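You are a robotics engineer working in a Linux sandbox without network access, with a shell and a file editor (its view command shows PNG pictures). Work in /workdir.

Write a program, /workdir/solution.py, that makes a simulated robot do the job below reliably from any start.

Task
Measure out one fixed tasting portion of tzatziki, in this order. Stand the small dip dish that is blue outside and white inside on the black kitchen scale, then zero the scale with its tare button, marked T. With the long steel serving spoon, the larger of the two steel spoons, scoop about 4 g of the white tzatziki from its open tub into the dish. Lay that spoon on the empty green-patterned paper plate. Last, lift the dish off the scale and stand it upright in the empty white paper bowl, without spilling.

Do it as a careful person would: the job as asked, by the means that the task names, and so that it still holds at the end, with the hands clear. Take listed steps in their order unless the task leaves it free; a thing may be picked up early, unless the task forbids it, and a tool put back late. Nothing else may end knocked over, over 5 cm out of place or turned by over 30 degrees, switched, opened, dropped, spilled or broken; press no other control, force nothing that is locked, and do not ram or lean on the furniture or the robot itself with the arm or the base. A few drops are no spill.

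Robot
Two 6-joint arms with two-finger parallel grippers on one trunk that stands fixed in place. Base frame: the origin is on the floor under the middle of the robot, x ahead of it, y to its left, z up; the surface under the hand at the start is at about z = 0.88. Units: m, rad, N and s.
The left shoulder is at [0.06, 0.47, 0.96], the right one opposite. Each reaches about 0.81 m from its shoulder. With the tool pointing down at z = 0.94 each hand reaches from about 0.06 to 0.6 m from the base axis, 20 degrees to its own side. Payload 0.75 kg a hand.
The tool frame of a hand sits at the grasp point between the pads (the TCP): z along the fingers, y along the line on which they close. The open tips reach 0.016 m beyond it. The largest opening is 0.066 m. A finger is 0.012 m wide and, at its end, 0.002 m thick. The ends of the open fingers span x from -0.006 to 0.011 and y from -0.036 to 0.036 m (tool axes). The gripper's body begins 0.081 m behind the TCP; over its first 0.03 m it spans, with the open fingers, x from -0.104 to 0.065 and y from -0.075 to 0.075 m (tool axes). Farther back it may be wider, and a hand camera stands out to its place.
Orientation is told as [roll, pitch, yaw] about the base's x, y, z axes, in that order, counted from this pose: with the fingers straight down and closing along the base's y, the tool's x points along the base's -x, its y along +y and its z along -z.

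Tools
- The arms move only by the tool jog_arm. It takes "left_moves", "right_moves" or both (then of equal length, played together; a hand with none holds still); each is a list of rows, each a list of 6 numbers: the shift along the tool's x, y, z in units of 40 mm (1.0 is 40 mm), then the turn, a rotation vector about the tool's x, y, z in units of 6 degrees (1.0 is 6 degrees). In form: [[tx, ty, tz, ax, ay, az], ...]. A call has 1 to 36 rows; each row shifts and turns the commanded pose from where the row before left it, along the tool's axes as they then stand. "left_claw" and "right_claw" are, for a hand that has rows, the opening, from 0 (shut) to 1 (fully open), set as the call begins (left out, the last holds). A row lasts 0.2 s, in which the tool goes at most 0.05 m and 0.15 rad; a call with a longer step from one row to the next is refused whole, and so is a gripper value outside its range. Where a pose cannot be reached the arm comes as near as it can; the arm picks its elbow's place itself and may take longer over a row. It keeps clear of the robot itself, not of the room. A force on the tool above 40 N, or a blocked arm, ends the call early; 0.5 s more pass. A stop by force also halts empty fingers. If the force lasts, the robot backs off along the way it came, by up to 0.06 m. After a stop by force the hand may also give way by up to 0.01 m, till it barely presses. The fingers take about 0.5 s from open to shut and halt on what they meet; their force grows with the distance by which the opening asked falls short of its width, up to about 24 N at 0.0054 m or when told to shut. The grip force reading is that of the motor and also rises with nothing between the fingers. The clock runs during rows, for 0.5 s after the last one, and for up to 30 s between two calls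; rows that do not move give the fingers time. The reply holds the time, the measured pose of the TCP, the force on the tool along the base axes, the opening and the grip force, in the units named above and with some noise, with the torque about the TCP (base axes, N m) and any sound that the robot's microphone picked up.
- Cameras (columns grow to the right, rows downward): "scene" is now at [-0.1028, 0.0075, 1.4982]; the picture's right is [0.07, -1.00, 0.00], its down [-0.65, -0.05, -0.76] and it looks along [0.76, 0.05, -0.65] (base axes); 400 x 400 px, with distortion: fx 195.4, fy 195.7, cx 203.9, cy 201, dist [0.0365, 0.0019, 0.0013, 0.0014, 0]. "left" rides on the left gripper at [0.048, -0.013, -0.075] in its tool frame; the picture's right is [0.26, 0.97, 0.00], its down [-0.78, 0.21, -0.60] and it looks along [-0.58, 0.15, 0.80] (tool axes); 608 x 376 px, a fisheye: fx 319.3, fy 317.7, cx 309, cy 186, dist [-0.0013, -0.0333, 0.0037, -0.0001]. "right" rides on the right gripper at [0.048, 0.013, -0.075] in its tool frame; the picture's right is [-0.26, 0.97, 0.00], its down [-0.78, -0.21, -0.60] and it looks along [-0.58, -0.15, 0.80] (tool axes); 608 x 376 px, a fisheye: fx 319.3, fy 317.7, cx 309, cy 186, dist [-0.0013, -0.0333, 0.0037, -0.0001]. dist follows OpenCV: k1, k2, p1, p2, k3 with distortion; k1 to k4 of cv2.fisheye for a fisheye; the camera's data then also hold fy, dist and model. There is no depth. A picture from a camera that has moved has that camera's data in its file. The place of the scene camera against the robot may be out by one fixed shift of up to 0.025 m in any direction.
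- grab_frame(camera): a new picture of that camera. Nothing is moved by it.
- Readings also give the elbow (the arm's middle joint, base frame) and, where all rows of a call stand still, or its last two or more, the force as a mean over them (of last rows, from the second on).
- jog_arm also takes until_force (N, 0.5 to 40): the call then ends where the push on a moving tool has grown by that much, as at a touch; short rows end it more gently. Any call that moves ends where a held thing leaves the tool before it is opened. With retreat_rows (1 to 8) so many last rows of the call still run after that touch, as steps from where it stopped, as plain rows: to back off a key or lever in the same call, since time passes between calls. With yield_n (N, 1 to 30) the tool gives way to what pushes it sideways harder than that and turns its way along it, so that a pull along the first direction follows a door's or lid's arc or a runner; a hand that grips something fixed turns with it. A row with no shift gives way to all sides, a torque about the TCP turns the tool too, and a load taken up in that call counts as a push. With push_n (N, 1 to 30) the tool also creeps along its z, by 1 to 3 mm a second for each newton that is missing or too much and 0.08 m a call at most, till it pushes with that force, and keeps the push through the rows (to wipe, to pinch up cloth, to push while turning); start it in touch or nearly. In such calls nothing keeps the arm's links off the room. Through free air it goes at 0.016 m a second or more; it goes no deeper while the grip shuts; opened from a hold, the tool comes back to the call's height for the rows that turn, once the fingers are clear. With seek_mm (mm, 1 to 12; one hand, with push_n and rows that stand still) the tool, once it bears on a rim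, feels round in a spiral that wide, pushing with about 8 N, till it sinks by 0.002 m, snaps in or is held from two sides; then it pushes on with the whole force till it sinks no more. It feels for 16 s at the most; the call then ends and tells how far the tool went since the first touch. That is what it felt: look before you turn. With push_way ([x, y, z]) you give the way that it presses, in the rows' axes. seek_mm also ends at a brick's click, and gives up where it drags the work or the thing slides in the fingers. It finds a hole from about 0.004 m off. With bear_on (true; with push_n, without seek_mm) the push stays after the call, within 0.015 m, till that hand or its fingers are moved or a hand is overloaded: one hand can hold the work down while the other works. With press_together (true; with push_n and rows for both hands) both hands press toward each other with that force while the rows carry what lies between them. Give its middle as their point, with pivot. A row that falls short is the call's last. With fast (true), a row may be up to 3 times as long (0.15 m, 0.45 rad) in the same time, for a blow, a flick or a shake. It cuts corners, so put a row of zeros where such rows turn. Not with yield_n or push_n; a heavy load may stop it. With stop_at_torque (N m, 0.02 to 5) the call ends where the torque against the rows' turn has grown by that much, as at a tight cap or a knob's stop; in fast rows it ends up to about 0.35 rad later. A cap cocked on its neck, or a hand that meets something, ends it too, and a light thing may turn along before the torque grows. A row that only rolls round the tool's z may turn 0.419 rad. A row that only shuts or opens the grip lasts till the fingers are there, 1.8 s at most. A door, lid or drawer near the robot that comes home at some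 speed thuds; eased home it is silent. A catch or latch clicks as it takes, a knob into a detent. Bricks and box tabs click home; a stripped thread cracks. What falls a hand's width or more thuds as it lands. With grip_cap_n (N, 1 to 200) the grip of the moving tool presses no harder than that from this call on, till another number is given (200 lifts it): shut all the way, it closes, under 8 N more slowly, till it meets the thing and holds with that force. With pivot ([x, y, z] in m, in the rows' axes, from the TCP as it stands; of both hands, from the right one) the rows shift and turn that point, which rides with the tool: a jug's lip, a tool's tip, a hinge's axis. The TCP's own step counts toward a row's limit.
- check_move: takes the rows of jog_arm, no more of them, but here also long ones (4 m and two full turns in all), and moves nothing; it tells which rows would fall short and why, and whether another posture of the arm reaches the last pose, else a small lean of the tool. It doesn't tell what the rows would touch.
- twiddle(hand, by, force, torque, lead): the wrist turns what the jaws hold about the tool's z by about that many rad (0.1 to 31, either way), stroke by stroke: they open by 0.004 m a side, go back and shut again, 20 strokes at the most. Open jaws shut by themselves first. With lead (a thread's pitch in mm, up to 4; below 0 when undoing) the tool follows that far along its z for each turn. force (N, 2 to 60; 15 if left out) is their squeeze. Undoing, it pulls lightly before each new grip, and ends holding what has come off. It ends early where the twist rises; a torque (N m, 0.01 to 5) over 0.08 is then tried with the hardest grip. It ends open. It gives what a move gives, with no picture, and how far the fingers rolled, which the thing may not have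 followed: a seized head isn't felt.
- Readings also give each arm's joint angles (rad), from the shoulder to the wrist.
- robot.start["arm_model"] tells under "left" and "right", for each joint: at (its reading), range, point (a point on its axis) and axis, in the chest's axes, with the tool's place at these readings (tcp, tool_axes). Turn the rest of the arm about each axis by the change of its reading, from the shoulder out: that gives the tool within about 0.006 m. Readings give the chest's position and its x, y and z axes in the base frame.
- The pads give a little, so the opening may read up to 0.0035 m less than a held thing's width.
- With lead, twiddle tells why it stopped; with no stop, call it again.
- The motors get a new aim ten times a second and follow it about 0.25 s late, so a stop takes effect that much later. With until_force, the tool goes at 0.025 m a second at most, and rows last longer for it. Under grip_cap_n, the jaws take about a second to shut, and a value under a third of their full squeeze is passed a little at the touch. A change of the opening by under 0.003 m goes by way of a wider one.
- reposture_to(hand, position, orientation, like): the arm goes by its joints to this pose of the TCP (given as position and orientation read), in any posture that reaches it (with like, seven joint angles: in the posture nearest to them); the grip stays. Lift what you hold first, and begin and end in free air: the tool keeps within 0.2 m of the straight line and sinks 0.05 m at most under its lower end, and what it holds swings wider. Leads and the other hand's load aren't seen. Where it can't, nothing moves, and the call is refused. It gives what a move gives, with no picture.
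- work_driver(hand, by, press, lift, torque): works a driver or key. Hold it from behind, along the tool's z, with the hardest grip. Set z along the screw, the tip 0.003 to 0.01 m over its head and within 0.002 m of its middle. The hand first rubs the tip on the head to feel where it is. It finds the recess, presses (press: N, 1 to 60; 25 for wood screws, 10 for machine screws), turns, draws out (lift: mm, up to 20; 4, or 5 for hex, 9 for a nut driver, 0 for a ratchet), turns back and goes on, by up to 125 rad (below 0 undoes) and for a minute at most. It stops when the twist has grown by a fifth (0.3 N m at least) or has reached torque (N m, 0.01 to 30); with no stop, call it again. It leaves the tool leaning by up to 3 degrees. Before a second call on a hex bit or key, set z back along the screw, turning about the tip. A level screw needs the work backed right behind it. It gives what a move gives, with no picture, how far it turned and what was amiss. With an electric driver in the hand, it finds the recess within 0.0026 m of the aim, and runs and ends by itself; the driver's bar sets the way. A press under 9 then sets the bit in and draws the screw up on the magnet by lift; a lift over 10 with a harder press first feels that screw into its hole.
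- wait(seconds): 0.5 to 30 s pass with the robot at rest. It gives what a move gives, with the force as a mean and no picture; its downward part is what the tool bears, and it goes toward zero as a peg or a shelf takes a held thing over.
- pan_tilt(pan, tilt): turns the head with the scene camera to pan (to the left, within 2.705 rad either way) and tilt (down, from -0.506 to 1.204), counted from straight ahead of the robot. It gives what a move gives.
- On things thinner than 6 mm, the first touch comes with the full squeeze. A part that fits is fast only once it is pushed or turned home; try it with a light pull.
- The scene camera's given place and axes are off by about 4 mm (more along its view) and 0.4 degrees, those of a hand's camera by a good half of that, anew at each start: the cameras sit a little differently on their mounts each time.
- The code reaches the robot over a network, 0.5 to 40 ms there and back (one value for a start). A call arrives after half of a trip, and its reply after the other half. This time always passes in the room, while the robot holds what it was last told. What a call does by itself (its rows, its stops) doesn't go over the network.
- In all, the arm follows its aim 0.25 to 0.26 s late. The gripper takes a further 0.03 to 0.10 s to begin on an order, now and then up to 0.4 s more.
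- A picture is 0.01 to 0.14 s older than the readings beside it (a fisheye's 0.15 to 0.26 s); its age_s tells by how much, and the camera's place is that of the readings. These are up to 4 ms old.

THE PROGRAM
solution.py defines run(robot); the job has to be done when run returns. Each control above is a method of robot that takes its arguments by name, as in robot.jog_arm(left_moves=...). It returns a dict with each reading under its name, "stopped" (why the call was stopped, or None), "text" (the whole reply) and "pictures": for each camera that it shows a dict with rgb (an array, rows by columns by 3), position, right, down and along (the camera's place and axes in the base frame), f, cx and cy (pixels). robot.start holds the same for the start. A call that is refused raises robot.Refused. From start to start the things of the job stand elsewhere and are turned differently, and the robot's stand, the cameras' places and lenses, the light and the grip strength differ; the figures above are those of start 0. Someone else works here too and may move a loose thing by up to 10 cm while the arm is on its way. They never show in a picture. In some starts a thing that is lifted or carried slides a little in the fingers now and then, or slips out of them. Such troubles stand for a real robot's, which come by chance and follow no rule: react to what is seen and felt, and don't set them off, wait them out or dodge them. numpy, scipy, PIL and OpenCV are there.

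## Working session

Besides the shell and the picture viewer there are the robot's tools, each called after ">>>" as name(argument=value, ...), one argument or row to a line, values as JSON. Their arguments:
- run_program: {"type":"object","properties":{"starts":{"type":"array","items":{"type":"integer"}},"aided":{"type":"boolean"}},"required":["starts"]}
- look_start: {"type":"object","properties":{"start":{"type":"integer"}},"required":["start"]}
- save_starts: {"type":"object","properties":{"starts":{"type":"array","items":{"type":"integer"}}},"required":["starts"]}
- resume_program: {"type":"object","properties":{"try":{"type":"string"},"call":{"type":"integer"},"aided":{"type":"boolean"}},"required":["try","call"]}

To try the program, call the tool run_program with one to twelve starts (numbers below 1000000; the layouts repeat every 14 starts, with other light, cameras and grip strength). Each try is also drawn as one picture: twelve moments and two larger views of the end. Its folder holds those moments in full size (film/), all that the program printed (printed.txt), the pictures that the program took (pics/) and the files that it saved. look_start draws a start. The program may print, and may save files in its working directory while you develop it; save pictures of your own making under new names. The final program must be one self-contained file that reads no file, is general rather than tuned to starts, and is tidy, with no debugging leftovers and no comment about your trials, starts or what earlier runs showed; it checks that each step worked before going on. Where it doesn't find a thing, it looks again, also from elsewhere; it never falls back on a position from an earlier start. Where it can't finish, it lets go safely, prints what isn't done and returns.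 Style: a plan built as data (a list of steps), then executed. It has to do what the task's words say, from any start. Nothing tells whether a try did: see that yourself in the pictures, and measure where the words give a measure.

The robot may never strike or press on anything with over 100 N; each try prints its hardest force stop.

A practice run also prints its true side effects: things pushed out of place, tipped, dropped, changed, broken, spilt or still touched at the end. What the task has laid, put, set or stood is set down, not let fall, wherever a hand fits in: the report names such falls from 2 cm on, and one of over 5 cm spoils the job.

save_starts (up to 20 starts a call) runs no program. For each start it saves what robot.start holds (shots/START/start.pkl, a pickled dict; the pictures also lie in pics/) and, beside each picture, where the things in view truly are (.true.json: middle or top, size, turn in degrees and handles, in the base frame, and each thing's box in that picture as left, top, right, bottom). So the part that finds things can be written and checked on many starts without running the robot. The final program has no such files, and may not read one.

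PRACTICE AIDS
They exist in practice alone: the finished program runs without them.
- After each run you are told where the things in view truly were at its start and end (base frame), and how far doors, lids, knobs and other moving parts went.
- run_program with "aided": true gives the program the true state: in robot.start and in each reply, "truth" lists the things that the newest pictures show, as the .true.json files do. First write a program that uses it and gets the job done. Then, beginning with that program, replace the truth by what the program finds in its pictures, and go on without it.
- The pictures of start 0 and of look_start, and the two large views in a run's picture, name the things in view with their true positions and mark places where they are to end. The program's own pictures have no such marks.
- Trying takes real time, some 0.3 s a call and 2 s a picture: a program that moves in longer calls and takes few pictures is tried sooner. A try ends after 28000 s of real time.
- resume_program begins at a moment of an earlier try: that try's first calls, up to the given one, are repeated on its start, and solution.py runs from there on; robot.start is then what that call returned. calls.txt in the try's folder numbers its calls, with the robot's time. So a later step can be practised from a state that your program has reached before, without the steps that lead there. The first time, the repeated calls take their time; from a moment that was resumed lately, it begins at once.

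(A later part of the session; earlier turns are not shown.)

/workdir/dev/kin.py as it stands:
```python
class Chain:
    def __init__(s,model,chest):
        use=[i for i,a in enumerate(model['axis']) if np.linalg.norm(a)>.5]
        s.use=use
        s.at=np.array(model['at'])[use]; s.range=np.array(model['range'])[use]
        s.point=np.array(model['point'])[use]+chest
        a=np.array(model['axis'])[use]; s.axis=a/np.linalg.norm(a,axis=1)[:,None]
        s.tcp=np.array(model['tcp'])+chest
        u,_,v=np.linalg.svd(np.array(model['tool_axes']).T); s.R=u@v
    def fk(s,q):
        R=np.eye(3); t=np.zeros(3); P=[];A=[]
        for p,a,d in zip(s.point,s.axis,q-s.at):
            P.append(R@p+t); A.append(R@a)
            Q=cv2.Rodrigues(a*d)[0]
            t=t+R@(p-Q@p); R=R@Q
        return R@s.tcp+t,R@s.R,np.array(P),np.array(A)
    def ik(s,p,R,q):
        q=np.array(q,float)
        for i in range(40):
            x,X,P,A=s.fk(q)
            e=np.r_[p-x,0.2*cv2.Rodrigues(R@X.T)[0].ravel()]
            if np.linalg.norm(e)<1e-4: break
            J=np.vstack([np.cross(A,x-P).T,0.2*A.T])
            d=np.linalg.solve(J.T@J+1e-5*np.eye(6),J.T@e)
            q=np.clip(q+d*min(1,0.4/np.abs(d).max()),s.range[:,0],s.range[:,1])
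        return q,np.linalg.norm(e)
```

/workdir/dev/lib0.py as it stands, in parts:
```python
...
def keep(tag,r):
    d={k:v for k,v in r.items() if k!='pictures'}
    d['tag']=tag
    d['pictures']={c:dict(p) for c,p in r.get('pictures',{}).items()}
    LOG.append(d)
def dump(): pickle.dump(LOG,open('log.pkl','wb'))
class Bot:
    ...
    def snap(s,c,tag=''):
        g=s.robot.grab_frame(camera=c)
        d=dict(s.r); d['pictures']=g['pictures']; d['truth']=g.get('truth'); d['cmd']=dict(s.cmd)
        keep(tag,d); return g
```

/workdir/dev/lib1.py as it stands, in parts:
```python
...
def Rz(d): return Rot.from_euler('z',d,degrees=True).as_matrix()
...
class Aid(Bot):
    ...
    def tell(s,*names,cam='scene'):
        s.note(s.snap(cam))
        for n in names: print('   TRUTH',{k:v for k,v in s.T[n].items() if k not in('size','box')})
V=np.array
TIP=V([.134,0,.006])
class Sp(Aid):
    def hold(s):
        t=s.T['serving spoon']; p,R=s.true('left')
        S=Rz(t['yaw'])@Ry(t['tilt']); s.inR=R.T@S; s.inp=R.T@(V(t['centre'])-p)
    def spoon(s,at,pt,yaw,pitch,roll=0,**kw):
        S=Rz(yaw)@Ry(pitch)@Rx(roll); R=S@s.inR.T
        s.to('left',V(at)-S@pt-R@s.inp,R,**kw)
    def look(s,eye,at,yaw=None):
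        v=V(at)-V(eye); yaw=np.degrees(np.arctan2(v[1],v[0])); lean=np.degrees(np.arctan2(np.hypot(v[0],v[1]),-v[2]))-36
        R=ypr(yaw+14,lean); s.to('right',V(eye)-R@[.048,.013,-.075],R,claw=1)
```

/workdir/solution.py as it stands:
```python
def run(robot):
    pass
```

```bash
cd /workdir; cat dev/fit.py dev/lib1.py dev/mk.sh dev/show.py dev/sheet.py; for i in 3 4 5; do echo "#### e$i"; cat dev/e$i.py; done
```

```text
import sys; sys.path.insert(0,'/workdir/dev')
from geo import *
import pickle
from scipy.ndimage import map_coordinates
def edges(p,R,t,X,search,gray=None,thr=6,minin=110):
    # X closed CCW curve seen from above; finds bright-inside edges
    q=project(p,X,R,t); tan=np.roll(q,-1,0)-np.roll(q,1,0); tan/=np.linalg.norm(tan,axis=1)[:,None]+1e-9
    n=np.stack([-tan[:,1],tan[:,0]],1)
    if np.mean(np.sum(n*(q-q.mean(0)),1))<0: n=-n
    s=np.arange(-search,search+.01,.5)
    S=q[:,None]+n[:,None]*s[None,:,None]
    H,W=gray.shape
    ok=(S[...,0].min(1)>2)&(S[...,0].max(1)<W-3)&(S[...,1].min(1)>2)&(S[...,1].max(1)<H-3)&(((X-t)@R)[:,2]>0.01)
    v=map_coordinates(gray,[S[...,1],S[...,0]],order=1)
    g=v[:,:-4]-v[:,4:]
    k=np.argmax(g,1); k=np.clip(k,1,g.shape[1]-2); i=np.arange(len(q))
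    a,b,c=g[i,k-1],g[i,k],g[i,k+1]
    off=s[k+2]+.5*np.clip(.5*(a-c)/(a-2*b+c-1e-6),-1,1)
    out=v[i,np.minimum(k+8,v.shape[1]-1)]
    ok&=(b>thr*3)&(v[i,np.maximum(k-3,0)]>minin)&(out>55)
    return q+n*off[:,None],n,ok
RAD={'dip dish':(0.0412,0.910),'tzatziki tub':(0.055,0.947),'paper plate':(0.128,0.9025),'paper bowl':(0.0893,0.921)}
def refine(p,T,RAD=RAD,init=None,names=None,prior=1.):
    R,t=camRp(p); gray=cv2.GaussianBlur(p['rgb'].astype(np.float32).mean(2),(0,0),.7)
    C={n:circle(T[n]['centre'],*RAD[n],n=120) for n in RAD if n in T and (names is None or n in names)}
    def ap(x): return Rot.from_rotvec(x[:3]).as_matrix()@R,t+x[3:]
    best=None
    for trial in range(1 if init is not None else 6):
        x=np.zeros(6) if init is None else init.copy()
        if trial: x[:3]=np.random.RandomState(trial).randn(3)*.035
        for search,sc in [(28,8),(18,4),(10,2),(5,1),(4,.6),(4,.6)][(3 if init is not None else 0):]:
            M=[(X,)+edges(p,*ap(x),X,search,gray) for X in C.values()]
            X=np.vstack([m[0][m[3]] for m in M]); u=np.vstack([m[1][m[3]] for m in M]); n=np.vstack([m[2][m[3]] for m in M])
            if len(X)<20: break
            f=lambda x:np.r_[np.sum((project(p,X,*ap(x))-u)*n,1),prior*x[:3]/.1,prior*x[3:]/.03]
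            r=least_squares(f,x,loss='cauchy',f_scale=sc); x=r.x
        else:
            e=r.fun[:-6]; good=np.abs(e)<1.
            if best is None or good.sum()>best[0]:
                cov=np.linalg.inv(r.jac.T@r.jac)
                best=(good.sum(),x,np.sqrt(np.mean(e[good]**2)),np.sqrt(np.diag(cov)),[(k,m[0][m[3]],m[1][m[3]],m[2][m[3]]) for k,m in zip(C,M)])
    if best is None: return None
    return best+ap(best[1])
def overlay(p,R,t,curves,scale=1):
    im=cv2.resize(p['rgb'],None,fx=scale,fy=scale,interpolation=cv2.INTER_CUBIC)
    for X in curves:
        X=np.atleast_2d(X)
        for u,z in zip(project(p,X,R,t),((X-t)@R)[:,2]):
            if z>0 and np.abs(u).max()<2000: cv2.circle(im,tuple(int(round((v+.5)*scale-.5)) for v in u),1,(255,0,0),-1)
    return im
def sheet(ims,cols,name):
    ims=list(ims)
    while len(ims)%cols: ims.append(np.zeros_like(ims[0]))
    cv2.imwrite('/workdir/view/'+name,np.vstack([np.hstack(ims[i:i+cols]) for i in range(0,len(ims),cols)])[...,::-1])
def rect(p,R,t,o,a,b,ra,rb,res,grid=0.01):
    # plane o+u*a+v*b ; columns u, rows v (descending)
    U=np.arange(ra[0],ra[1],res); V=np.arange(rb[1],rb[0],-res)
    X=np.array(o)+U[None,:,None]*np.array(a,float)+V[:,None,None]*np.array(b,float)
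    q=project(p,X,R,t).astype(np.float32)
    im=cv2.remap(p['rgb'],q[...,0],q[...,1],cv2.INTER_CUBIC)
    if grid:
        for u in np.arange(np.ceil(ra[0]/grid)*grid,ra[1],grid):
            c=int(round((u-ra[0])/res))
            for v in np.arange(np.ceil(rb[0]/grid)*grid,rb[1],grid):
                r=int(round((rb[1]-v)/res)); cv2.circle(im,(c,r),1,(255,0,0),-1)
                if c<grid/res: cv2.putText(im,'%d'%round(v*1000),(c+2,r+4),0,.35,(255,255,0),1)
            cv2.putText(im,'%d'%round(u*1000),(c-10,10),0,.35,(255,255,0),1)
    return im
np.set_printoptions(precision=3,suppress=True,linewidth=200)
def Ry(d): return Rot.from_euler('y',d,degrees=True).as_matrix()
def Rz(d): return Rot.from_euler('z',d,degrees=True).as_matrix()
def Rx(d): return Rot.from_euler('x',d,degrees=True).as_matrix()
RAD['paper bowl']=(0.0893,0.917); RAD['dip dish']=(0.0415,0.909); RAD['tzatziki tub']=(0.055,0.946)
class Aid(Bot):
    def __init__(s,robot):
        Bot.__init__(s,robot); s.T={}; s.note(robot.start)
        s.E={h:np.eye(3) for h in s.cmd}; s.d={h:np.zeros(3) for h in s.cmd}; s.x={h:None for h in s.cmd}
    def note(s,r):
        for t in r.get('truth') or []: s.T[t['name']]=t
    def true(s,h):
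        p,R=pose(s.r,h); return p+s.d[h],s.E[h]@R
    def cal(s,h,names=None):
        g=s.snap(h); s.note(g); p=g['pictures'][h]
        b=refine(p,s.T,names=names)
        if b is None or b[0]<90 or np.abs(b[1][3:]).max()>.03 or np.abs(b[1][:3]).max()>.12: print('cal poor'); return
        R,t=b[-2:]; R_,t_=camRp(p); tp,_=pose(s.r,h)
        s.E[h]=R@R_.T; s.d[h]=t+s.E[h]@(tp-t_)-tp
        print('cal',h,b[0],np.degrees(b[1][:3]),s.d[h]*1000)
    def to(s,h,p,R,n=0,tol=.0015,**kw):
        pm=np.array(p)-s.d[h]; Rm=s.E[h].T@R
        s.go(h,pm,Rm,**kw); kw.pop('claw',None)
        for i in range(n):
            q,Q=pose(s.r,h); rv=Rot.from_matrix(Rm@Q.T).as_rotvec()
            if np.linalg.norm(pm-q)<tol and np.linalg.norm(rv)<.008: break
            c,C=s.cmd[h]; s.go(h,c+.8*(pm-q),Rot.from_rotvec(.8*rv).as_matrix()@C,**kw)
        q,Q=pose(s.r,h); print('  settled',(q-pm)*1000,np.degrees(Rot.from_matrix(Q@Rm.T).as_rotvec()))
    def grip(s,h,c,**kw):
        s.go(h,claw=c,still=5,**kw)
    def tell(s,*names,cam='scene'):
        s.note(s.snap(cam))
        for n in names: print('   TRUTH',{k:v for k,v in s.T[n].items() if k not in('size','box')})
V=np.array
TIP=V([.134,0,.006])
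class Sp(Aid):
    def hold(s):
        t=s.T['serving spoon']; p,R=s.true('left')
        S=Rz(t['yaw'])@Ry(t['tilt']); s.inR=R.T@S; s.inp=R.T@(V(t['centre'])-p)
    def spoon(s,at,pt,yaw,pitch,roll=0,**kw):
        S=Rz(yaw)@Ry(pitch)@Rx(roll); R=S@s.inR.T
        s.to('left',V(at)-S@pt-R@s.inp,R,**kw)
    def look(s,eye,at,yaw=None):
        v=V(at)-V(eye); yaw=np.degrees(np.arctan2(v[1],v[0])); lean=np.degrees(np.arctan2(np.hypot(v[0],v[1]),-v[2]))-36
        R=ypr(yaw+14,lean); s.to('right',V(eye)-R@[.048,.013,-.075],R,claw=1)
#!/bin/bash
cd /workdir
( cat dev/lib0.py dev/kin.py dev/geo.py; grep -v "^import sys\|^from geo" dev/fit.py; cat dev/lib1.py dev/$1 ) > solution.py
python3 -m py_compile solution.py
import sys; sys.path.insert(0,'/workdir/dev')
from fit import *
L=pickle.load(open(f'/workdir/runs/{sys.argv[1]}/log.pkl','rb'))
idx=eval(sys.argv[2]) if len(sys.argv)>2 else range(1,len(L))
ims=[]
for i in idx:
    im=list(L[i]['pictures'].values())[0]['rgb']
    if im.shape[0]==400: im=cv2.resize(im[110:265,80:330],(608,376),interpolation=cv2.INTER_CUBIC)
    im=im.copy(); cv2.putText(im,f"{i} {L[i].get('tag','')}",(5,20),0,.6,(255,255,0),2); ims.append(im)
sheet(ims,3,sys.argv[3] if len(sys.argv)>3 else 'a.png'); print(len(L))
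import pickle, numpy as np, cv2, json, sys
def load(i): return pickle.load(open(f'/workdir/shots/{i}/start.pkl','rb'))
def truth(i):
    d={}
    for c in ['scene','left','right']:
        for t in json.load(open(f'/workdir/shots/{i}/pics/000_{c}.true.json'))['things']:
            d.setdefault(t['name'],t)
    return d
if __name__=='__main__':
    for i in range(20):
        t=truth(i); s=load(i)
        print(i, s['left_position'], s['right_position'], s['head pan, tilt'], s['pictures']['scene']['position'], s['pictures']['scene']['f'])
        for n in sorted(t):
            x=t[n]; print('    ',n,x.get('centre',x.get('top')),x.get('size'),x.get('yaw'),x.get('foot_top_z'),x.get('handles',''))
#### e3
def run(robot):
    b=Aid(robot); T=b.T; keep('start',robot.start)
    try: body(b,T)
    finally: dump()
def body(b,T):
    V=np.array
    dish=V(T['dip dish']['centre']); sc=V(T['kitchen scale']['centre']); pan=V(T['kitchen scale pan']['top'])
    b.cal('left'); b.go('left',[0.25,0.3,1.1],ypr())
    b.go('right',[dish[0]-.04,dish[1],1.03],ypr()); b.cal('right')
    G=Rz(0)@Ry(-17)@ypr(90)
    g=V([dish[0]-.040,dish[1],0.88+.029])
    b.to('right',g-G[:,2]*.06,G,claw=.45,n=2); b.snap('right')
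    b.to('right',g,G,n=3,step=.015); b.snap('right')
    b.grip('right',0); b.tell('dip dish',cam='right')
    b.to('right',g+[0,0,.07],G,step=.015); b.tell('dip dish',cam='right')
    g=V([pan[0]-.040,pan[1],0.898+.029])
    b.to('right',g+[0,0,.05],G,n=2); b.tell('dip dish',cam='right')
    b.to('right',g,G,n=3,step=.01); b.tell('dip dish',cam='right')
    b.grip('right',.35); b.to('right',g-G[:,2]*.06,G,step=.015); b.tell('dip dish',cam='right')
    bt=V(T['kitchen scale tare button']['handles'][0])
    G=ypr(0,10)
    b.to('right',bt+[-.03,.03,.12],G,claw=1); b.cal('right',['paper bowl','tzatziki tub'])
    b.to('right',bt-G[:,2]*.035,G,claw=0,n=3); b.snap('right')
    b.to('right',bt-G[:,2]*.022,G,n=3); b.snap('right')
    for i in range(4):
        c,C=b.cmd['right']; b.go('right',c+[0,0,-.004],C); b.note(b.r); print(T['kitchen scale tare button']['now'])
    b.snap('right')
    b.to('right',bt+[-.03,.03,.12],G); b.grip('right',1); b.snap('right')
    b.go('right',[0.3,-0.35,1.1],ypr())
    # spoon
    sp=V(T['serving spoon']['centre']); sp[2]=.88
    b.go('left',sp+[-.05,0,.15],ypr(0,10)); b.cal('left')
    G=ypr(0,45); gl=V([-.075,0,.017])
    g=sp+gl
    b.to('left',g+[0,0,.05],G,claw=.6,n=2); b.cal('left')
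    b.to('left',g+[0,0,.01],G,n=3,step=.015); b.snap('left')
    b.to('left',g,G,n=3,step=.01); b.snap('left')
    b.grip('left',0); b.tell('serving spoon',cam='left')
    b.to('left',g+[0,0,.1],G,step=.015,n=2); b.tell('serving spoon',cam='left'); b.tell('serving spoon')
#### e4
def run(robot):
    b=Aid(robot); T=b.T; keep('start',robot.start)
    try: body(b,T)
    finally: dump()
def body(b,T):
    V=np.array
    b.go('right',[0.3,-0.35,1.1],ypr()); b.tell()
    sp=V(T['serving spoon']['centre']); sp[2]=.88
    b.go('left',sp+[-.05,0,.15],ypr(0,10)); b.cal('left')
    G=ypr(0,50); corner=V([.0095,0,.016])
    g=sp+V([-.04,0,0])-G@corner
    b.to('left',g+[0,0,.05],G,claw=.45,n=1)
    b.to('left',g+[0,0,.012],G,n=3,step=.015); b.snap('left')
    c,C=b.cmd['left']
    r=b.robot.jog_arm(left_moves=rows_between(c,C,c+[0,0,-.025],C,step=.002),until_force=5); b.r=r
    print(r['text'][:500]); print('corner z',(b.true('left')[0]+b.true('left')[1]@corner)[2])
    b.cmd['left']=pose(r,'left')
    r=b.robot.jog_arm(left_moves=[[0]*6]*8,push_n=3,push_way=[float(v) for v in C.T@[0,0,-1]]); b.r=r
    print(r['text'][:500]); print('corner z',(b.true('left')[0]+b.true('left')[1]@corner)[2])
    b.cmd['left']=pose(r,'left')
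    b.snap('left')
    b.grip('left',0); b.tell('serving spoon',cam='left'); print('corner z',(b.true('left')[0]+b.true('left')[1]@corner)[2])
    b.to('left',g+[0,0,.1],G,step=.015,n=2); b.tell('serving spoon',cam='left'); b.r=b.robot.wait(seconds=10); b.tell('serving spoon')
#### e5
def run(robot):
    b=Sp(robot); T=b.T; keep('start',robot.start)
    try: body(b,T)
    finally: dump()
def body(b,T):
    b.E['left']=Rot.from_rotvec(np.radians([1.6,1.8,-.2])).as_matrix(); b.d['left']=V([2,10,0])/1000
    b.tell('serving spoon'); b.hold()
    tub=V(T['tzatziki tub']['centre']); dish=V(T['dip dish']['centre'])
    yaw=-42; u=Rz(yaw)[:,0]
    b.look([tub[0]-.14,tub[1]-.2,1.12],tub)
    a=tub+u*.036
    b.spoon([a[0],a[1],.99],TIP,yaw,10,n=1); b.tell('serving spoon',cam='right')
    b.spoon([a[0],a[1],.95],TIP,yaw,24,n=3); b.tell('serving spoon',cam='right')
    for z in (.93,.924,.920,.917):
        b.spoon([a[0],a[1],z],TIP,yaw,24,n=3,step=.005); b.tell('serving spoon','tzatziki tub',cam='right')
    b.r=b.robot.wait(seconds=3); b.snap('right')
    b.spoon([a[0],a[1],.94],TIP,yaw,18,n=1,step=.005); b.tell('serving spoon',cam='right')
    b.spoon([a[0],a[1],.98],TIP,yaw,0,n=1,step=.008,turn=.04); b.tell('serving spoon',cam='right'); b.snap('left')
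```

```bash
cd /workdir; cat runs/007_start0/printed.txt | tail -60; cat runs/007_start0/calls.txt | tail -42 | cut -c1-200; ls runs/007_start0 runs/007_start0/film; python3 dev/show.py 007_start0 "range(2,11)"
```

```text
   TRUTH {'name': 'serving spoon', 'centre': [0.361, 0.133, 0.986], 'yaw': 2.0, 'tilt': 12, 'foot_top_z': [0.948, 1.024], 'handles': [[0.324, 0.132, 0.993]]}
right t 84.5 to [ 0.439 -0.117  1.059] err mm [-3.4 -2.7  0.2] deg [-0.6 -0.1 -0.1] F [-16.4, -14.0, -8.9] w 0.0658 0.0
  settled [-3.361 -2.708  0.238] [-0.613 -0.063 -0.148]
left t 86.7 to [0.438 0.111 1.022] err mm [-3.7  2.2  8.3] deg [-0.6 -0.  -0.3] F [-11.4, 9.1, -1.7] w 0.012 24.0
left t 87.6 to [0.441 0.109 1.015] err mm [-3.1  2.3  9.1] deg [-1.   0.  -0.3] F [-9.5, 8.3, -1.8] w 0.012 23.6
  settled [-0.12   0.539  2.426] [-0.48   0.081 -0.049]
   TRUTH {'name': 'serving spoon', 'centre': [0.469, 0.09, 1.005], 'yaw': -44.0, 'tilt': 11, 'foot_top_z': [0.968, 1.042], 'handles': [[0.443, 0.116, 1.012]]}
left t 88.8 to [0.448 0.102 1.024] err mm [-3.7  0.8  8.6] deg [-1.1 -0.4 -0.5] F [-13.7, 11.6, -5.9] w 0.012 23.8
left t 89.7 to [0.451 0.102 1.017] err mm [-2.4  2.4  6.9] deg [-1.  -0.2  0. ] F [-11.5, 11.7, -4.7] w 0.012 23.7
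left t 90.6 to [0.45  0.1   1.017] err mm [-1.7  2.6  7.8] deg [-0.9 -0.2  0.1] F [-11.0, 12.3, -6.2] w 0.012 24.6
  settled [0.75  0.61  0.833] [ 0.029 -0.025  0.106]
   TRUTH {'name': 'serving spoon', 'centre': [0.475, 0.085, 0.997], 'yaw': -45.0, 'tilt': 26, 'foot_top_z': [0.929, 1.065], 'handles': [[0.451, 0.109, 1.013]]}
left t 92.0 to [0.448 0.102 1.004] err mm [ 0.9  0.  12.6] deg [-1.  -0.8  0.4] F [3.3, -2.9, 6.3] w 0.012 24.7
left t 93.3 to [0.447 0.102 0.993] err mm [-0.1 -0.2 14. ] deg [-1.3 -1.  -0. ] F [0.2, 1.5, 3.5] w 0.012 23.8
left t 94.3 to [0.448 0.102 0.99 ] err mm [-1.  -0.  15.7] deg [-1.8 -0.9  0.1] F [2.1, -2.0, 6.3] w 0.012 24.2
left t 95.2 to [0.449 0.102 0.988] err mm [-0.8  1.6 12.5] deg [-1.3 -0.9  0.2] F [-5.6, 5.5, -0.6] w 0.012 23.9
  settled [-0.05   1.61  -2.667] [0.385 0.034 0.061]
   TRUTH {'name': 'serving spoon', 'centre': [0.474, 0.086, 0.973], 'yaw': -45.0, 'tilt': 26, 'foot_top_z': [0.905, 1.042], 'handles': [[0.45, 0.11, 0.989]]}
   TRUTH {'name': 'tzatziki tub', 'centre': [0.544, 0.027, 0.914], 'yaw': -4.0, 'tilt': 0, 'foot_top_z': [0.88, 0.947]}
left t 96.4 to [0.448 0.102 0.998] err mm [ 0.5 -0.9  4. ] deg [-0.6 -0.3  0. ] F [8.6, -9.5, 3.9] w 0.012 23.4
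left t 97.3 to [0.448 0.103 0.994] err mm [ 0.9 -1.5  6.9] deg [-1.1 -0.5 -0.1] F [5.1, -6.1, 2.2] w 0.012 23.5
left t 98.3 to [0.447 0.104 0.991] err mm [-0.2 -0.9  8.6] deg [-1.2 -0.3 -0.2] F [1.9, -1.9, 0.8] w 0.012 24.4
left t 99.4 to [0.448 0.103 0.989] err mm [ 0.6  0.9 10.2] deg [-1.1 -0.5  0.2] F [1.7, -0.4, 3.7] w 0.012 23.3
  settled [0.55  1.91  2.133] [ 0.086 -0.157  0.389]
   TRUTH {'name': 'serving spoon', 'centre': [0.475, 0.086, 0.972], 'yaw': -44.0, 'tilt': 26, 'foot_top_z': [0.904, 1.041], 'handles': [[0.451, 0.11, 0.988]]}
   TRUTH {'name': 'tzatziki tub', 'centre': [0.544, 0.027, 0.914], 'yaw': -4.0, 'tilt': 0, 'foot_top_z': [0.88, 0.947]}
left t 100.4 to [0.448 0.102 0.994] err mm [-0.4 -1.4  7.1] deg [-0.9 -0.2 -0.3] F [5.9, -8.2, 3.4] w 0.012 24.5
left t 101.5 to [0.448 0.103 0.988] err mm [ 0.2 -0.4 10.3] deg [-1.1 -0.5 -0.1] F [5.7, -3.9, 4.5] w 0.012 23.9
left t 102.4 to [0.448 0.103 0.984] err mm [ 0.7  0.2 13.8] deg [-1.4 -0.9  0. ] F [-0.1, 1.1, 2.6] w 0.012 23.8
left t 103.4 to [0.447 0.102 0.981] err mm [ 0.9  0.4 14.7] deg [-1.7 -1.   0.1] F [0.0, 1.4, 2.8] w 0.012 23.5
  settled [0.35  0.41  1.733] [-0.333 -0.158  0.13 ]
   TRUTH {'name': 'serving spoon', 'centre': [0.475, 0.085, 0.968], 'yaw': -45.0, 'tilt': 25, 'foot_top_z': [0.9, 1.036], 'handles': [[0.451, 0.109, 0.984]]}
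   TRUTH {'name': 'tzatziki tub', 'centre': [0.544, 0.027, 0.914], 'yaw': -4.0, 'tilt': 0, 'foot_top_z': [0.88, 0.947]}
left t 104.5 to [0.448 0.102 0.991] err mm [-0.2  0.5  4.3] deg [-0.3  0.1  0.2] F [4.4, -3.9, 1.7] w 0.012 23.8
left t 105.5 to [0.448 0.102 0.987] err mm [-0.1 -0.2  7.2] deg [-0.9 -0.4  0.1] F [7.0, -5.5, 4.1] w 0.012 23.7
left t 106.4 to [0.448 0.102 0.984] err mm [-0.9  0.   9. ] deg [-1.1 -0.4 -0.1] F [-1.6, 2.2, -1.5] w 0.012 24.5
left t 107.4 to [0.449 0.102 0.982] err mm [-1.6  0.1 10.8] deg [-1.4 -0.5 -0.2] F [-2.2, 1.2, 1.7] w 0.012 23.7
  settled [-0.85   0.11   2.333] [-0.326 -0.085 -0.136]
   TRUTH {'name': 'serving spoon', 'centre': [0.473, 0.084, 0.966], 'yaw': -45.0, 'tilt': 26, 'foot_top_z': [0.898, 1.034], 'handles': [[0.449, 0.108, 0.982]]}
   TRUTH {'name': 'tzatziki tub', 'centre': [0.544, 0.027, 0.914], 'yaw': -4.0, 'tilt': 0, 'foot_top_z': [0.88, 0.947]}
left t 112.5 to [0.443 0.107 0.996] err mm [ 0.  -2.5 -3.9] deg [-0.2  0.6 -0.3] F [12.8, -13.4, -0.9] w 0.012 24.1
left t 113.4 to [0.443 0.109 0.999] err mm [ 0.4 -2.5 -3.3] deg [-0.4  0.9 -0.3] F [10.0, -10.0, -3.6] w 0.012 24.4
  settled [ 0.401 -0.439 -0.137] [-0.226  0.423  0.02 ]
   TRUTH {'name': 'serving spoon', 'centre': [0.472, 0.087, 0.971], 'yaw': -45.0, 'tilt': 20, 'foot_top_z': [0.915, 1.028], 'handles': [[0.447, 0.112, 0.984]]}
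left t 115.5 to [0.436 0.113 0.981] err mm [ 3.1 -1.4  3.5] deg [4.4 5.2 0.5] F [12.8, -9.7, -2.6] w 0.012 24.2
left t 116.8 to [0.434 0.114 0.978] err mm [ 5.7 -3.1  7.6] deg [7.8 8.9 0.9] F [12.9, -10.0, -2.6] w 0.012 24.1
  settled [ 3.221 -1.989  4.749] [4.22  4.742 0.53 ]
   TRUTH {'name': 'serving spoon', 'centre': [0.47, 0.087, 0.969], 'yaw': -44.0, 'tilt': 8, 'foot_top_z': [0.939, 0.999], 'handles': [[0.443, 0.112, 0.974]]}
62 70.0 s jog_arm
63 70.9 s jog_arm
64 71.0 s grab_frame
65 81.5 s wait
66 81.5 s grab_frame
67 84.5 s jog_arm
68 86.7 s jog_arm
69 87.6 s jog_arm
70 87.6 s grab_frame
71 88.8 s jog_arm
72 89.7 s jog_arm
73 90.6 s jog_arm
74 90.7 s grab_frame
75 92.0 s jog_arm
76 93.3 s jog_arm
77 94.3 s jog_arm
78 95.2 s jog_arm
79 95.2 s grab_frame
80 96.4 s jog_arm
81 97.3 s jog_arm
82 98.3 s jog_arm
83 99.4 s jog_arm
84 99.4 s grab_frame
85 100.4 s jog_arm
86 101.5 s jog_arm
87 102.4 s jog_arm
88 103.4 s jog_arm
89 103.4 s grab_frame
90 104.5 s jog_arm
91 105.5 s jog_arm
92 106.4 s jog_arm
93 107.4 s jog_arm
94 107.4 s grab_frame
95 110.9 s wait
96 110.9 s grab_frame
97 112.5 s jog_arm
98 113.4 s jog_arm
99 113.5 s grab_frame
100 115.5 s jog_arm
101 116.8 s jog_arm
102 116.8 s grab_frame
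103 116.9 s grab_frame
runs/007_start0:
calls.txt
film
film.png
log.pkl
pics
printed.txt
solution.py

runs/007_start0/film:
00_47s.png
01_53s.png
02_59s.png
03_70s.png
04_81s.png
05_82s.png
06_87s.png
07_92s.png
08_97s.png
09_111s.png
10_117s.png
11_117s.png
12
```

View /workdir/view/a.png

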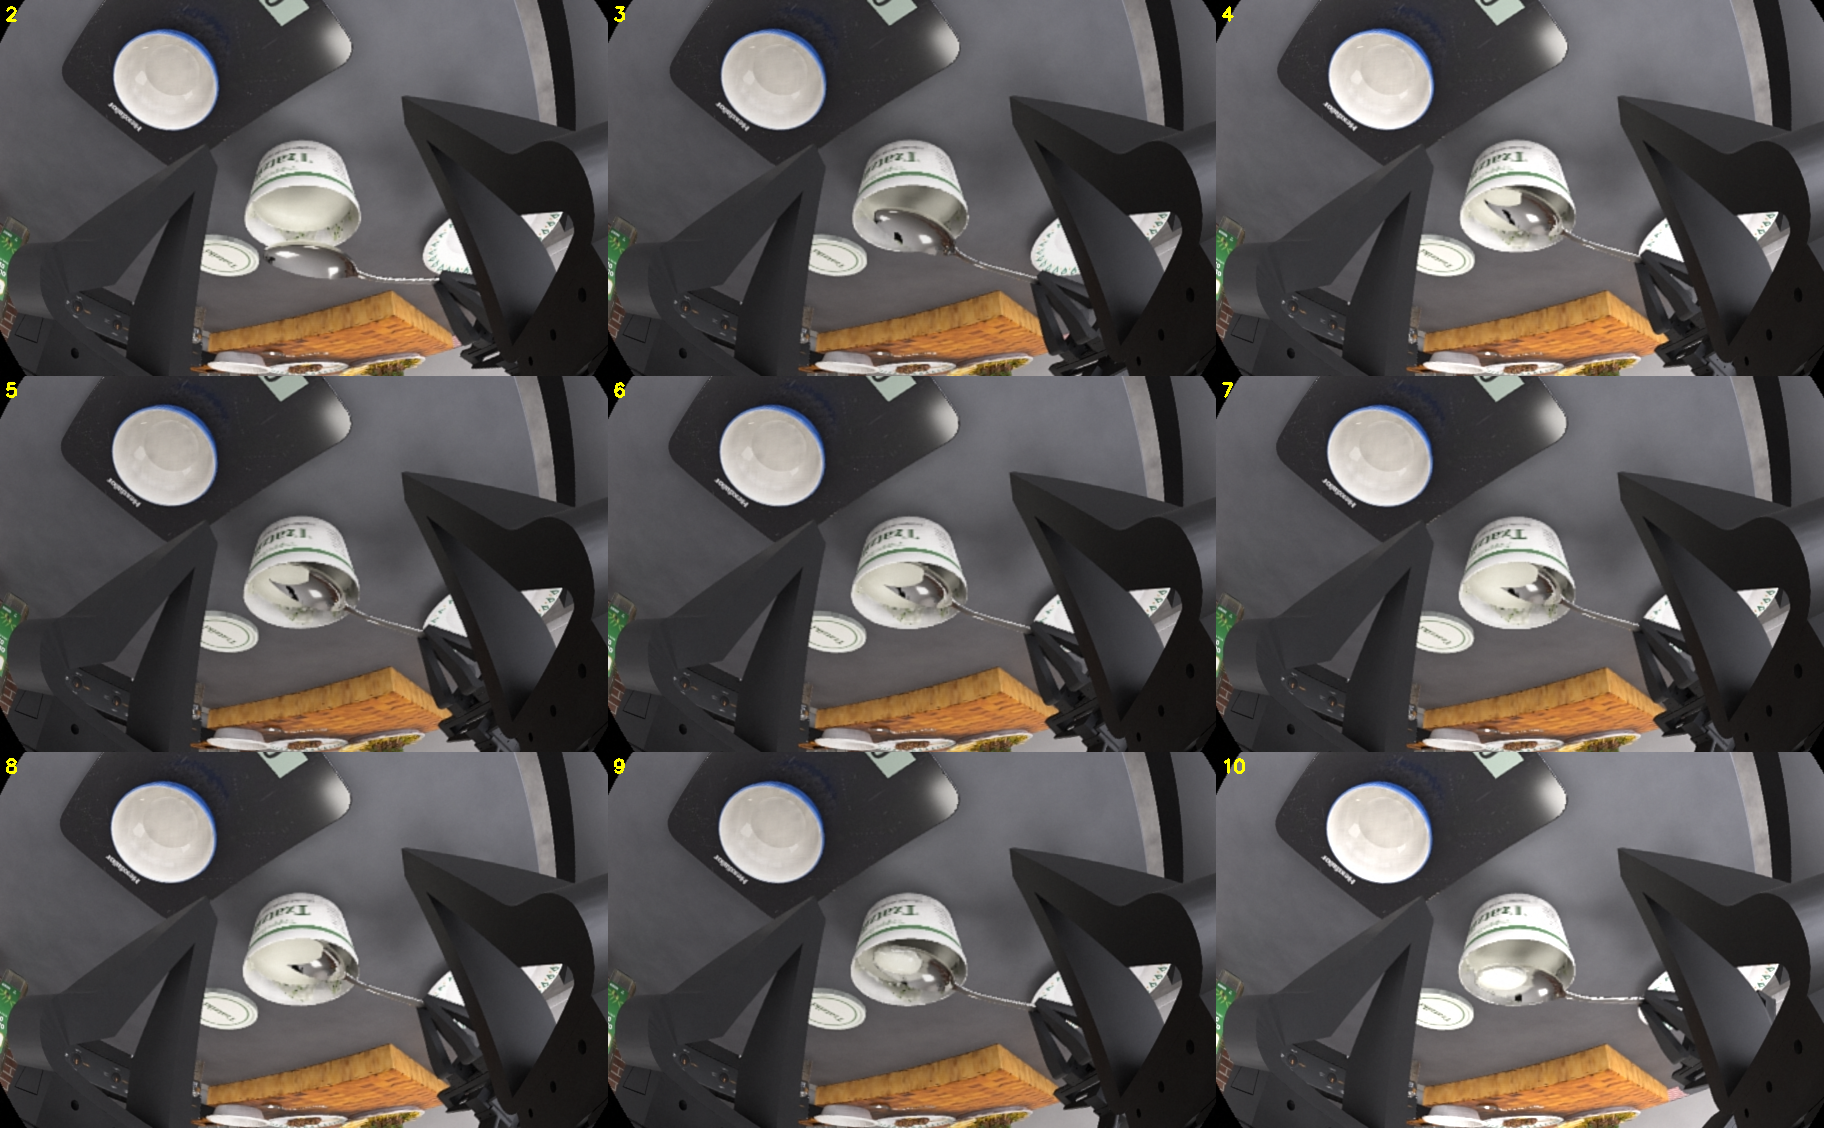

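```bash
cd /workdir; cat > dev/e6.py <<'EOF'
def run(robot):
    b=Sp(robot); T=b.T; keep('start',robot.start)
    try: body(b,T)
    finally: dump()
def body(b,T):
    b.E['left']=Rot.from_rotvec(np.radians([1.6,1.8,-.2])).as_matrix(); b.d['left']=V([2,10,0])/1000
    b.tell('serving spoon'); b.hold()
    print([ (k,{a:c for a,c in v.items() if a not in('box','size')}) for k,v in T.items() if 'scale' in k or 'dish' in k or 'tub' in k or 'tza' in k])
    tub=V(T['tzatziki tub']['centre']); dish=V(T['dip dish']['centre'])
    yaw=-44; u=Rz(yaw)[:,0]
    a=tub+u*.036
    b.spoon([a[0],a[1],.98],TIP,yaw,18,step=.008); b.tell('serving spoon',cam='right')
    b.look([dish[0]-.17,dish[1]-.1,1.1],dish+[-.02,0,0]); b.snap('right')
    a=dish+u*.01
    b.spoon([a[0],a[1],.98],TIP,yaw,18,step=.012); b.tell('serving spoon',cam='right')
    b.spoon([a[0],a[1],.945],TIP,yaw,18,step=.012,n=1); b.tell('serving spoon',cam='right')
    for pit in (25,30,35,40,45,50,55,60):
        b.spoon([a[0],a[1],.945],TIP,yaw,pit,step=.012,turn=.04); b.r=b.robot.wait(seconds=2); b.tell('serving spoon',cam='right')
    print([ (k,{a:c for a,c in v.items() if a not in('box','size')}) for k,v in T.items() if 'scale' in k or 'dish' in k or 'tub' in k or 'tza' in k])
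EOF
dev/mk.sh e6.py
```

```text
(no output)
```

>>> resume_program(
  try="007_start0",
  call=98,
  aided=true,
)

```text
start 0: the program ran to its end; ended at 151 s after 34 calls; force stops 0; side effects: spilled 4 ml or g; serving spoon is still touched; something was spilt; picture: runs/011_start0/film.png
truly, at the start (base frame, m): dip dish middle [0.316, -0.06, 0.895], turned 111.0 degrees; kitchen scale pan top [0.548, -0.15, 0.898], turned -90.0 degrees; kitchen scale tare button middle [0.444, -0.205, 0.899], slid to -0.0 (shut 0.0, open 0.002); serving spoon middle [0.365, 0.133, 0.89], turned 0.0 degrees; tzatziki tub middle [0.544, 0.027, 0.914], turned -4.0 degrees; paper plate middle [0.368, 0.309, 0.891], turned 1.0 degrees; paper bowl middle [0.36, -0.29, 0.901], turned -90.0 degrees; kitchen scale middle [0.53, -0.15, 0.889], turned -90.0 degrees
truly, at the end (base frame, m): dip dish middle [0.542, -0.148, 0.913], turned 114.0 degrees; kitchen scale pan top [0.548, -0.15, 0.898], turned -90.0 degrees; kitchen scale tare button middle [0.444, -0.205, 0.899], slid to -0.0 (shut 0.0, open 0.002); serving spoon middle [0.462, -0.069, 1.029], turned -44.0 degrees; tzatziki tub middle [0.544, 0.027, 0.914], turned -4.0 degrees; paper plate middle [0.368, 0.309, 0.891], turned 1.0 degrees; paper bowl middle [0.366, -0.32, 0.901], turned -90.0 degrees; kitchen scale middle [0.53, -0.15, 0.889], turned -90.0 degrees; tzatziki tub lid middle [0.75, 0.1, 0.885], turned -90.0 degrees
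truly, parts that move: kitchen scale tare button slides from 0 (shut) to 2 (open) mm: -0 at the start, -0 to -0 on the way, -0 at the end
-6.4] deg [-4.5 -5.7  0.2] F [-6.0, 7.8, -3.3] w 0.012 23.9
  settled [-10.888  11.278  -6.361] [-4.474 -5.679  0.204]
   TRUTH {'name': 'serving spoon', 'centre': [0.464, -0.072, 1.025], 'yaw': -44.0, 'tilt': 34, 'foot_top_z': [0.941, 1.108], 'handles': [[0.441, -0.05, 1.045]]}
left t 138.8 to [ 0.459 -0.077  1.075] err mm [-18.2  18.6 -29.9] deg [-6.9 -8.6  0. ] F [-6.1, 8.1, -8.4] w 0.012 23.9
  settled [-18.178  18.601 -29.891] [-6.949 -8.56   0.003]
   TRUTH {'name': 'serving spoon', 'centre': [0.464, -0.071, 1.019], 'yaw': -44.0, 'tilt': 35, 'foot_top_z': [0.934, 1.104], 'handles': [[0.441, -0.05, 1.039]]}
left t 142.1 to [ 0.468 -0.085  1.085] err mm [-27.   27.5 -33.4] deg [-10.9 -12.5   0.1] F [-5.1, 7.9, -5.5] w 0.012 23.8
  settled [-27.05   27.481 -33.434] [-10.925 -12.473   0.091]
   TRUTH {'name': 'serving spoon', 'centre': [0.464, -0.071, 1.02], 'yaw': -44.0, 'tilt': 34, 'foot_top_z': [0.935, 1.105], 'handles': [[0.442, -0.05, 1.04]]}
left t 145.4 to [ 0.477 -0.094  1.094] err mm [-36.8  37.9 -32.7] deg [-14.7 -16.4   0.2] F [-8.2, 9.6, -3.1] w 0.012 23.8
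  settled [-36.837  37.857 -32.712] [-14.666 -16.369   0.199]
   TRUTH {'name': 'serving spoon', 'centre': [0.463, -0.069, 1.029], 'yaw': -44.0, 'tilt': 34, 'foot_top_z': [0.945, 1.113], 'handles': [[0.44, -0.047, 1.05]]}
left t 148.7 to [ 0.486 -0.103  1.102] err mm [-46.6  47.5 -40.8] deg [-18.2 -19.9   0.1] F [-4.7, 6.0, -1.5] w 0.012 24.2
  settled [-46.572  47.461 -40.753] [-18.16 -19.87   0.12]
   TRUTH {'name': 'serving spoon', 'centre': [0.462, -0.069, 1.029], 'yaw': -44.0, 'tilt': 34, 'foot_top_z': [0.944, 1.113], 'handles': [[0.44, -0.047, 1.049]]}
[('dip dish', {'name': 'dip dish', 'centre': [0.542, -0.148, 0.913], 'yaw': 114.0, 'tilt': 0, 'foot_top_z': [0.898, 0.928]}), ('kitchen scale pan', {'name': 'kitchen scale pan', 'top': [0.548, -0.15, 0.898], 'yaw': -90.0}), ('kitchen scale tare button', {'name': 'kitchen scale tare button', 'centre': [0.444, -0.205, 0.899], 'handles': [[0.444, -0.205, 0.901]], 'moves': 'slides', 'axis': [0.0, 0.0, -1.0], 'now': -0.0, 'shut_open': [0.0, 0.002]}), ('tzatziki tub', {'name': 'tzatziki tub', 'centre': [0.544, 0.027, 0.914], 'yaw': -4.0, 'tilt': 0, 'foot_top_z': [0.88, 0.947]}), ('kitchen scale', {'name': 'kitchen scale', 'centre': [0.53, -0.15, 0.889], 'yaw': -90.0, 'tilt': 0, 'foot_top_z': [0.88, 0.898]}), ('tzatziki tub lid', {'name': 'tzatziki tub lid', 'centre': [0.75, 0.1, 0.885], 'yaw': -90.0, 'tilt': 0, 'foot_top_z': [0.88, 0.889]})]
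```

```bash
cd /workdir; python3 dev/show.py 011_start0 "range(2,14)"
```

```text
14
```

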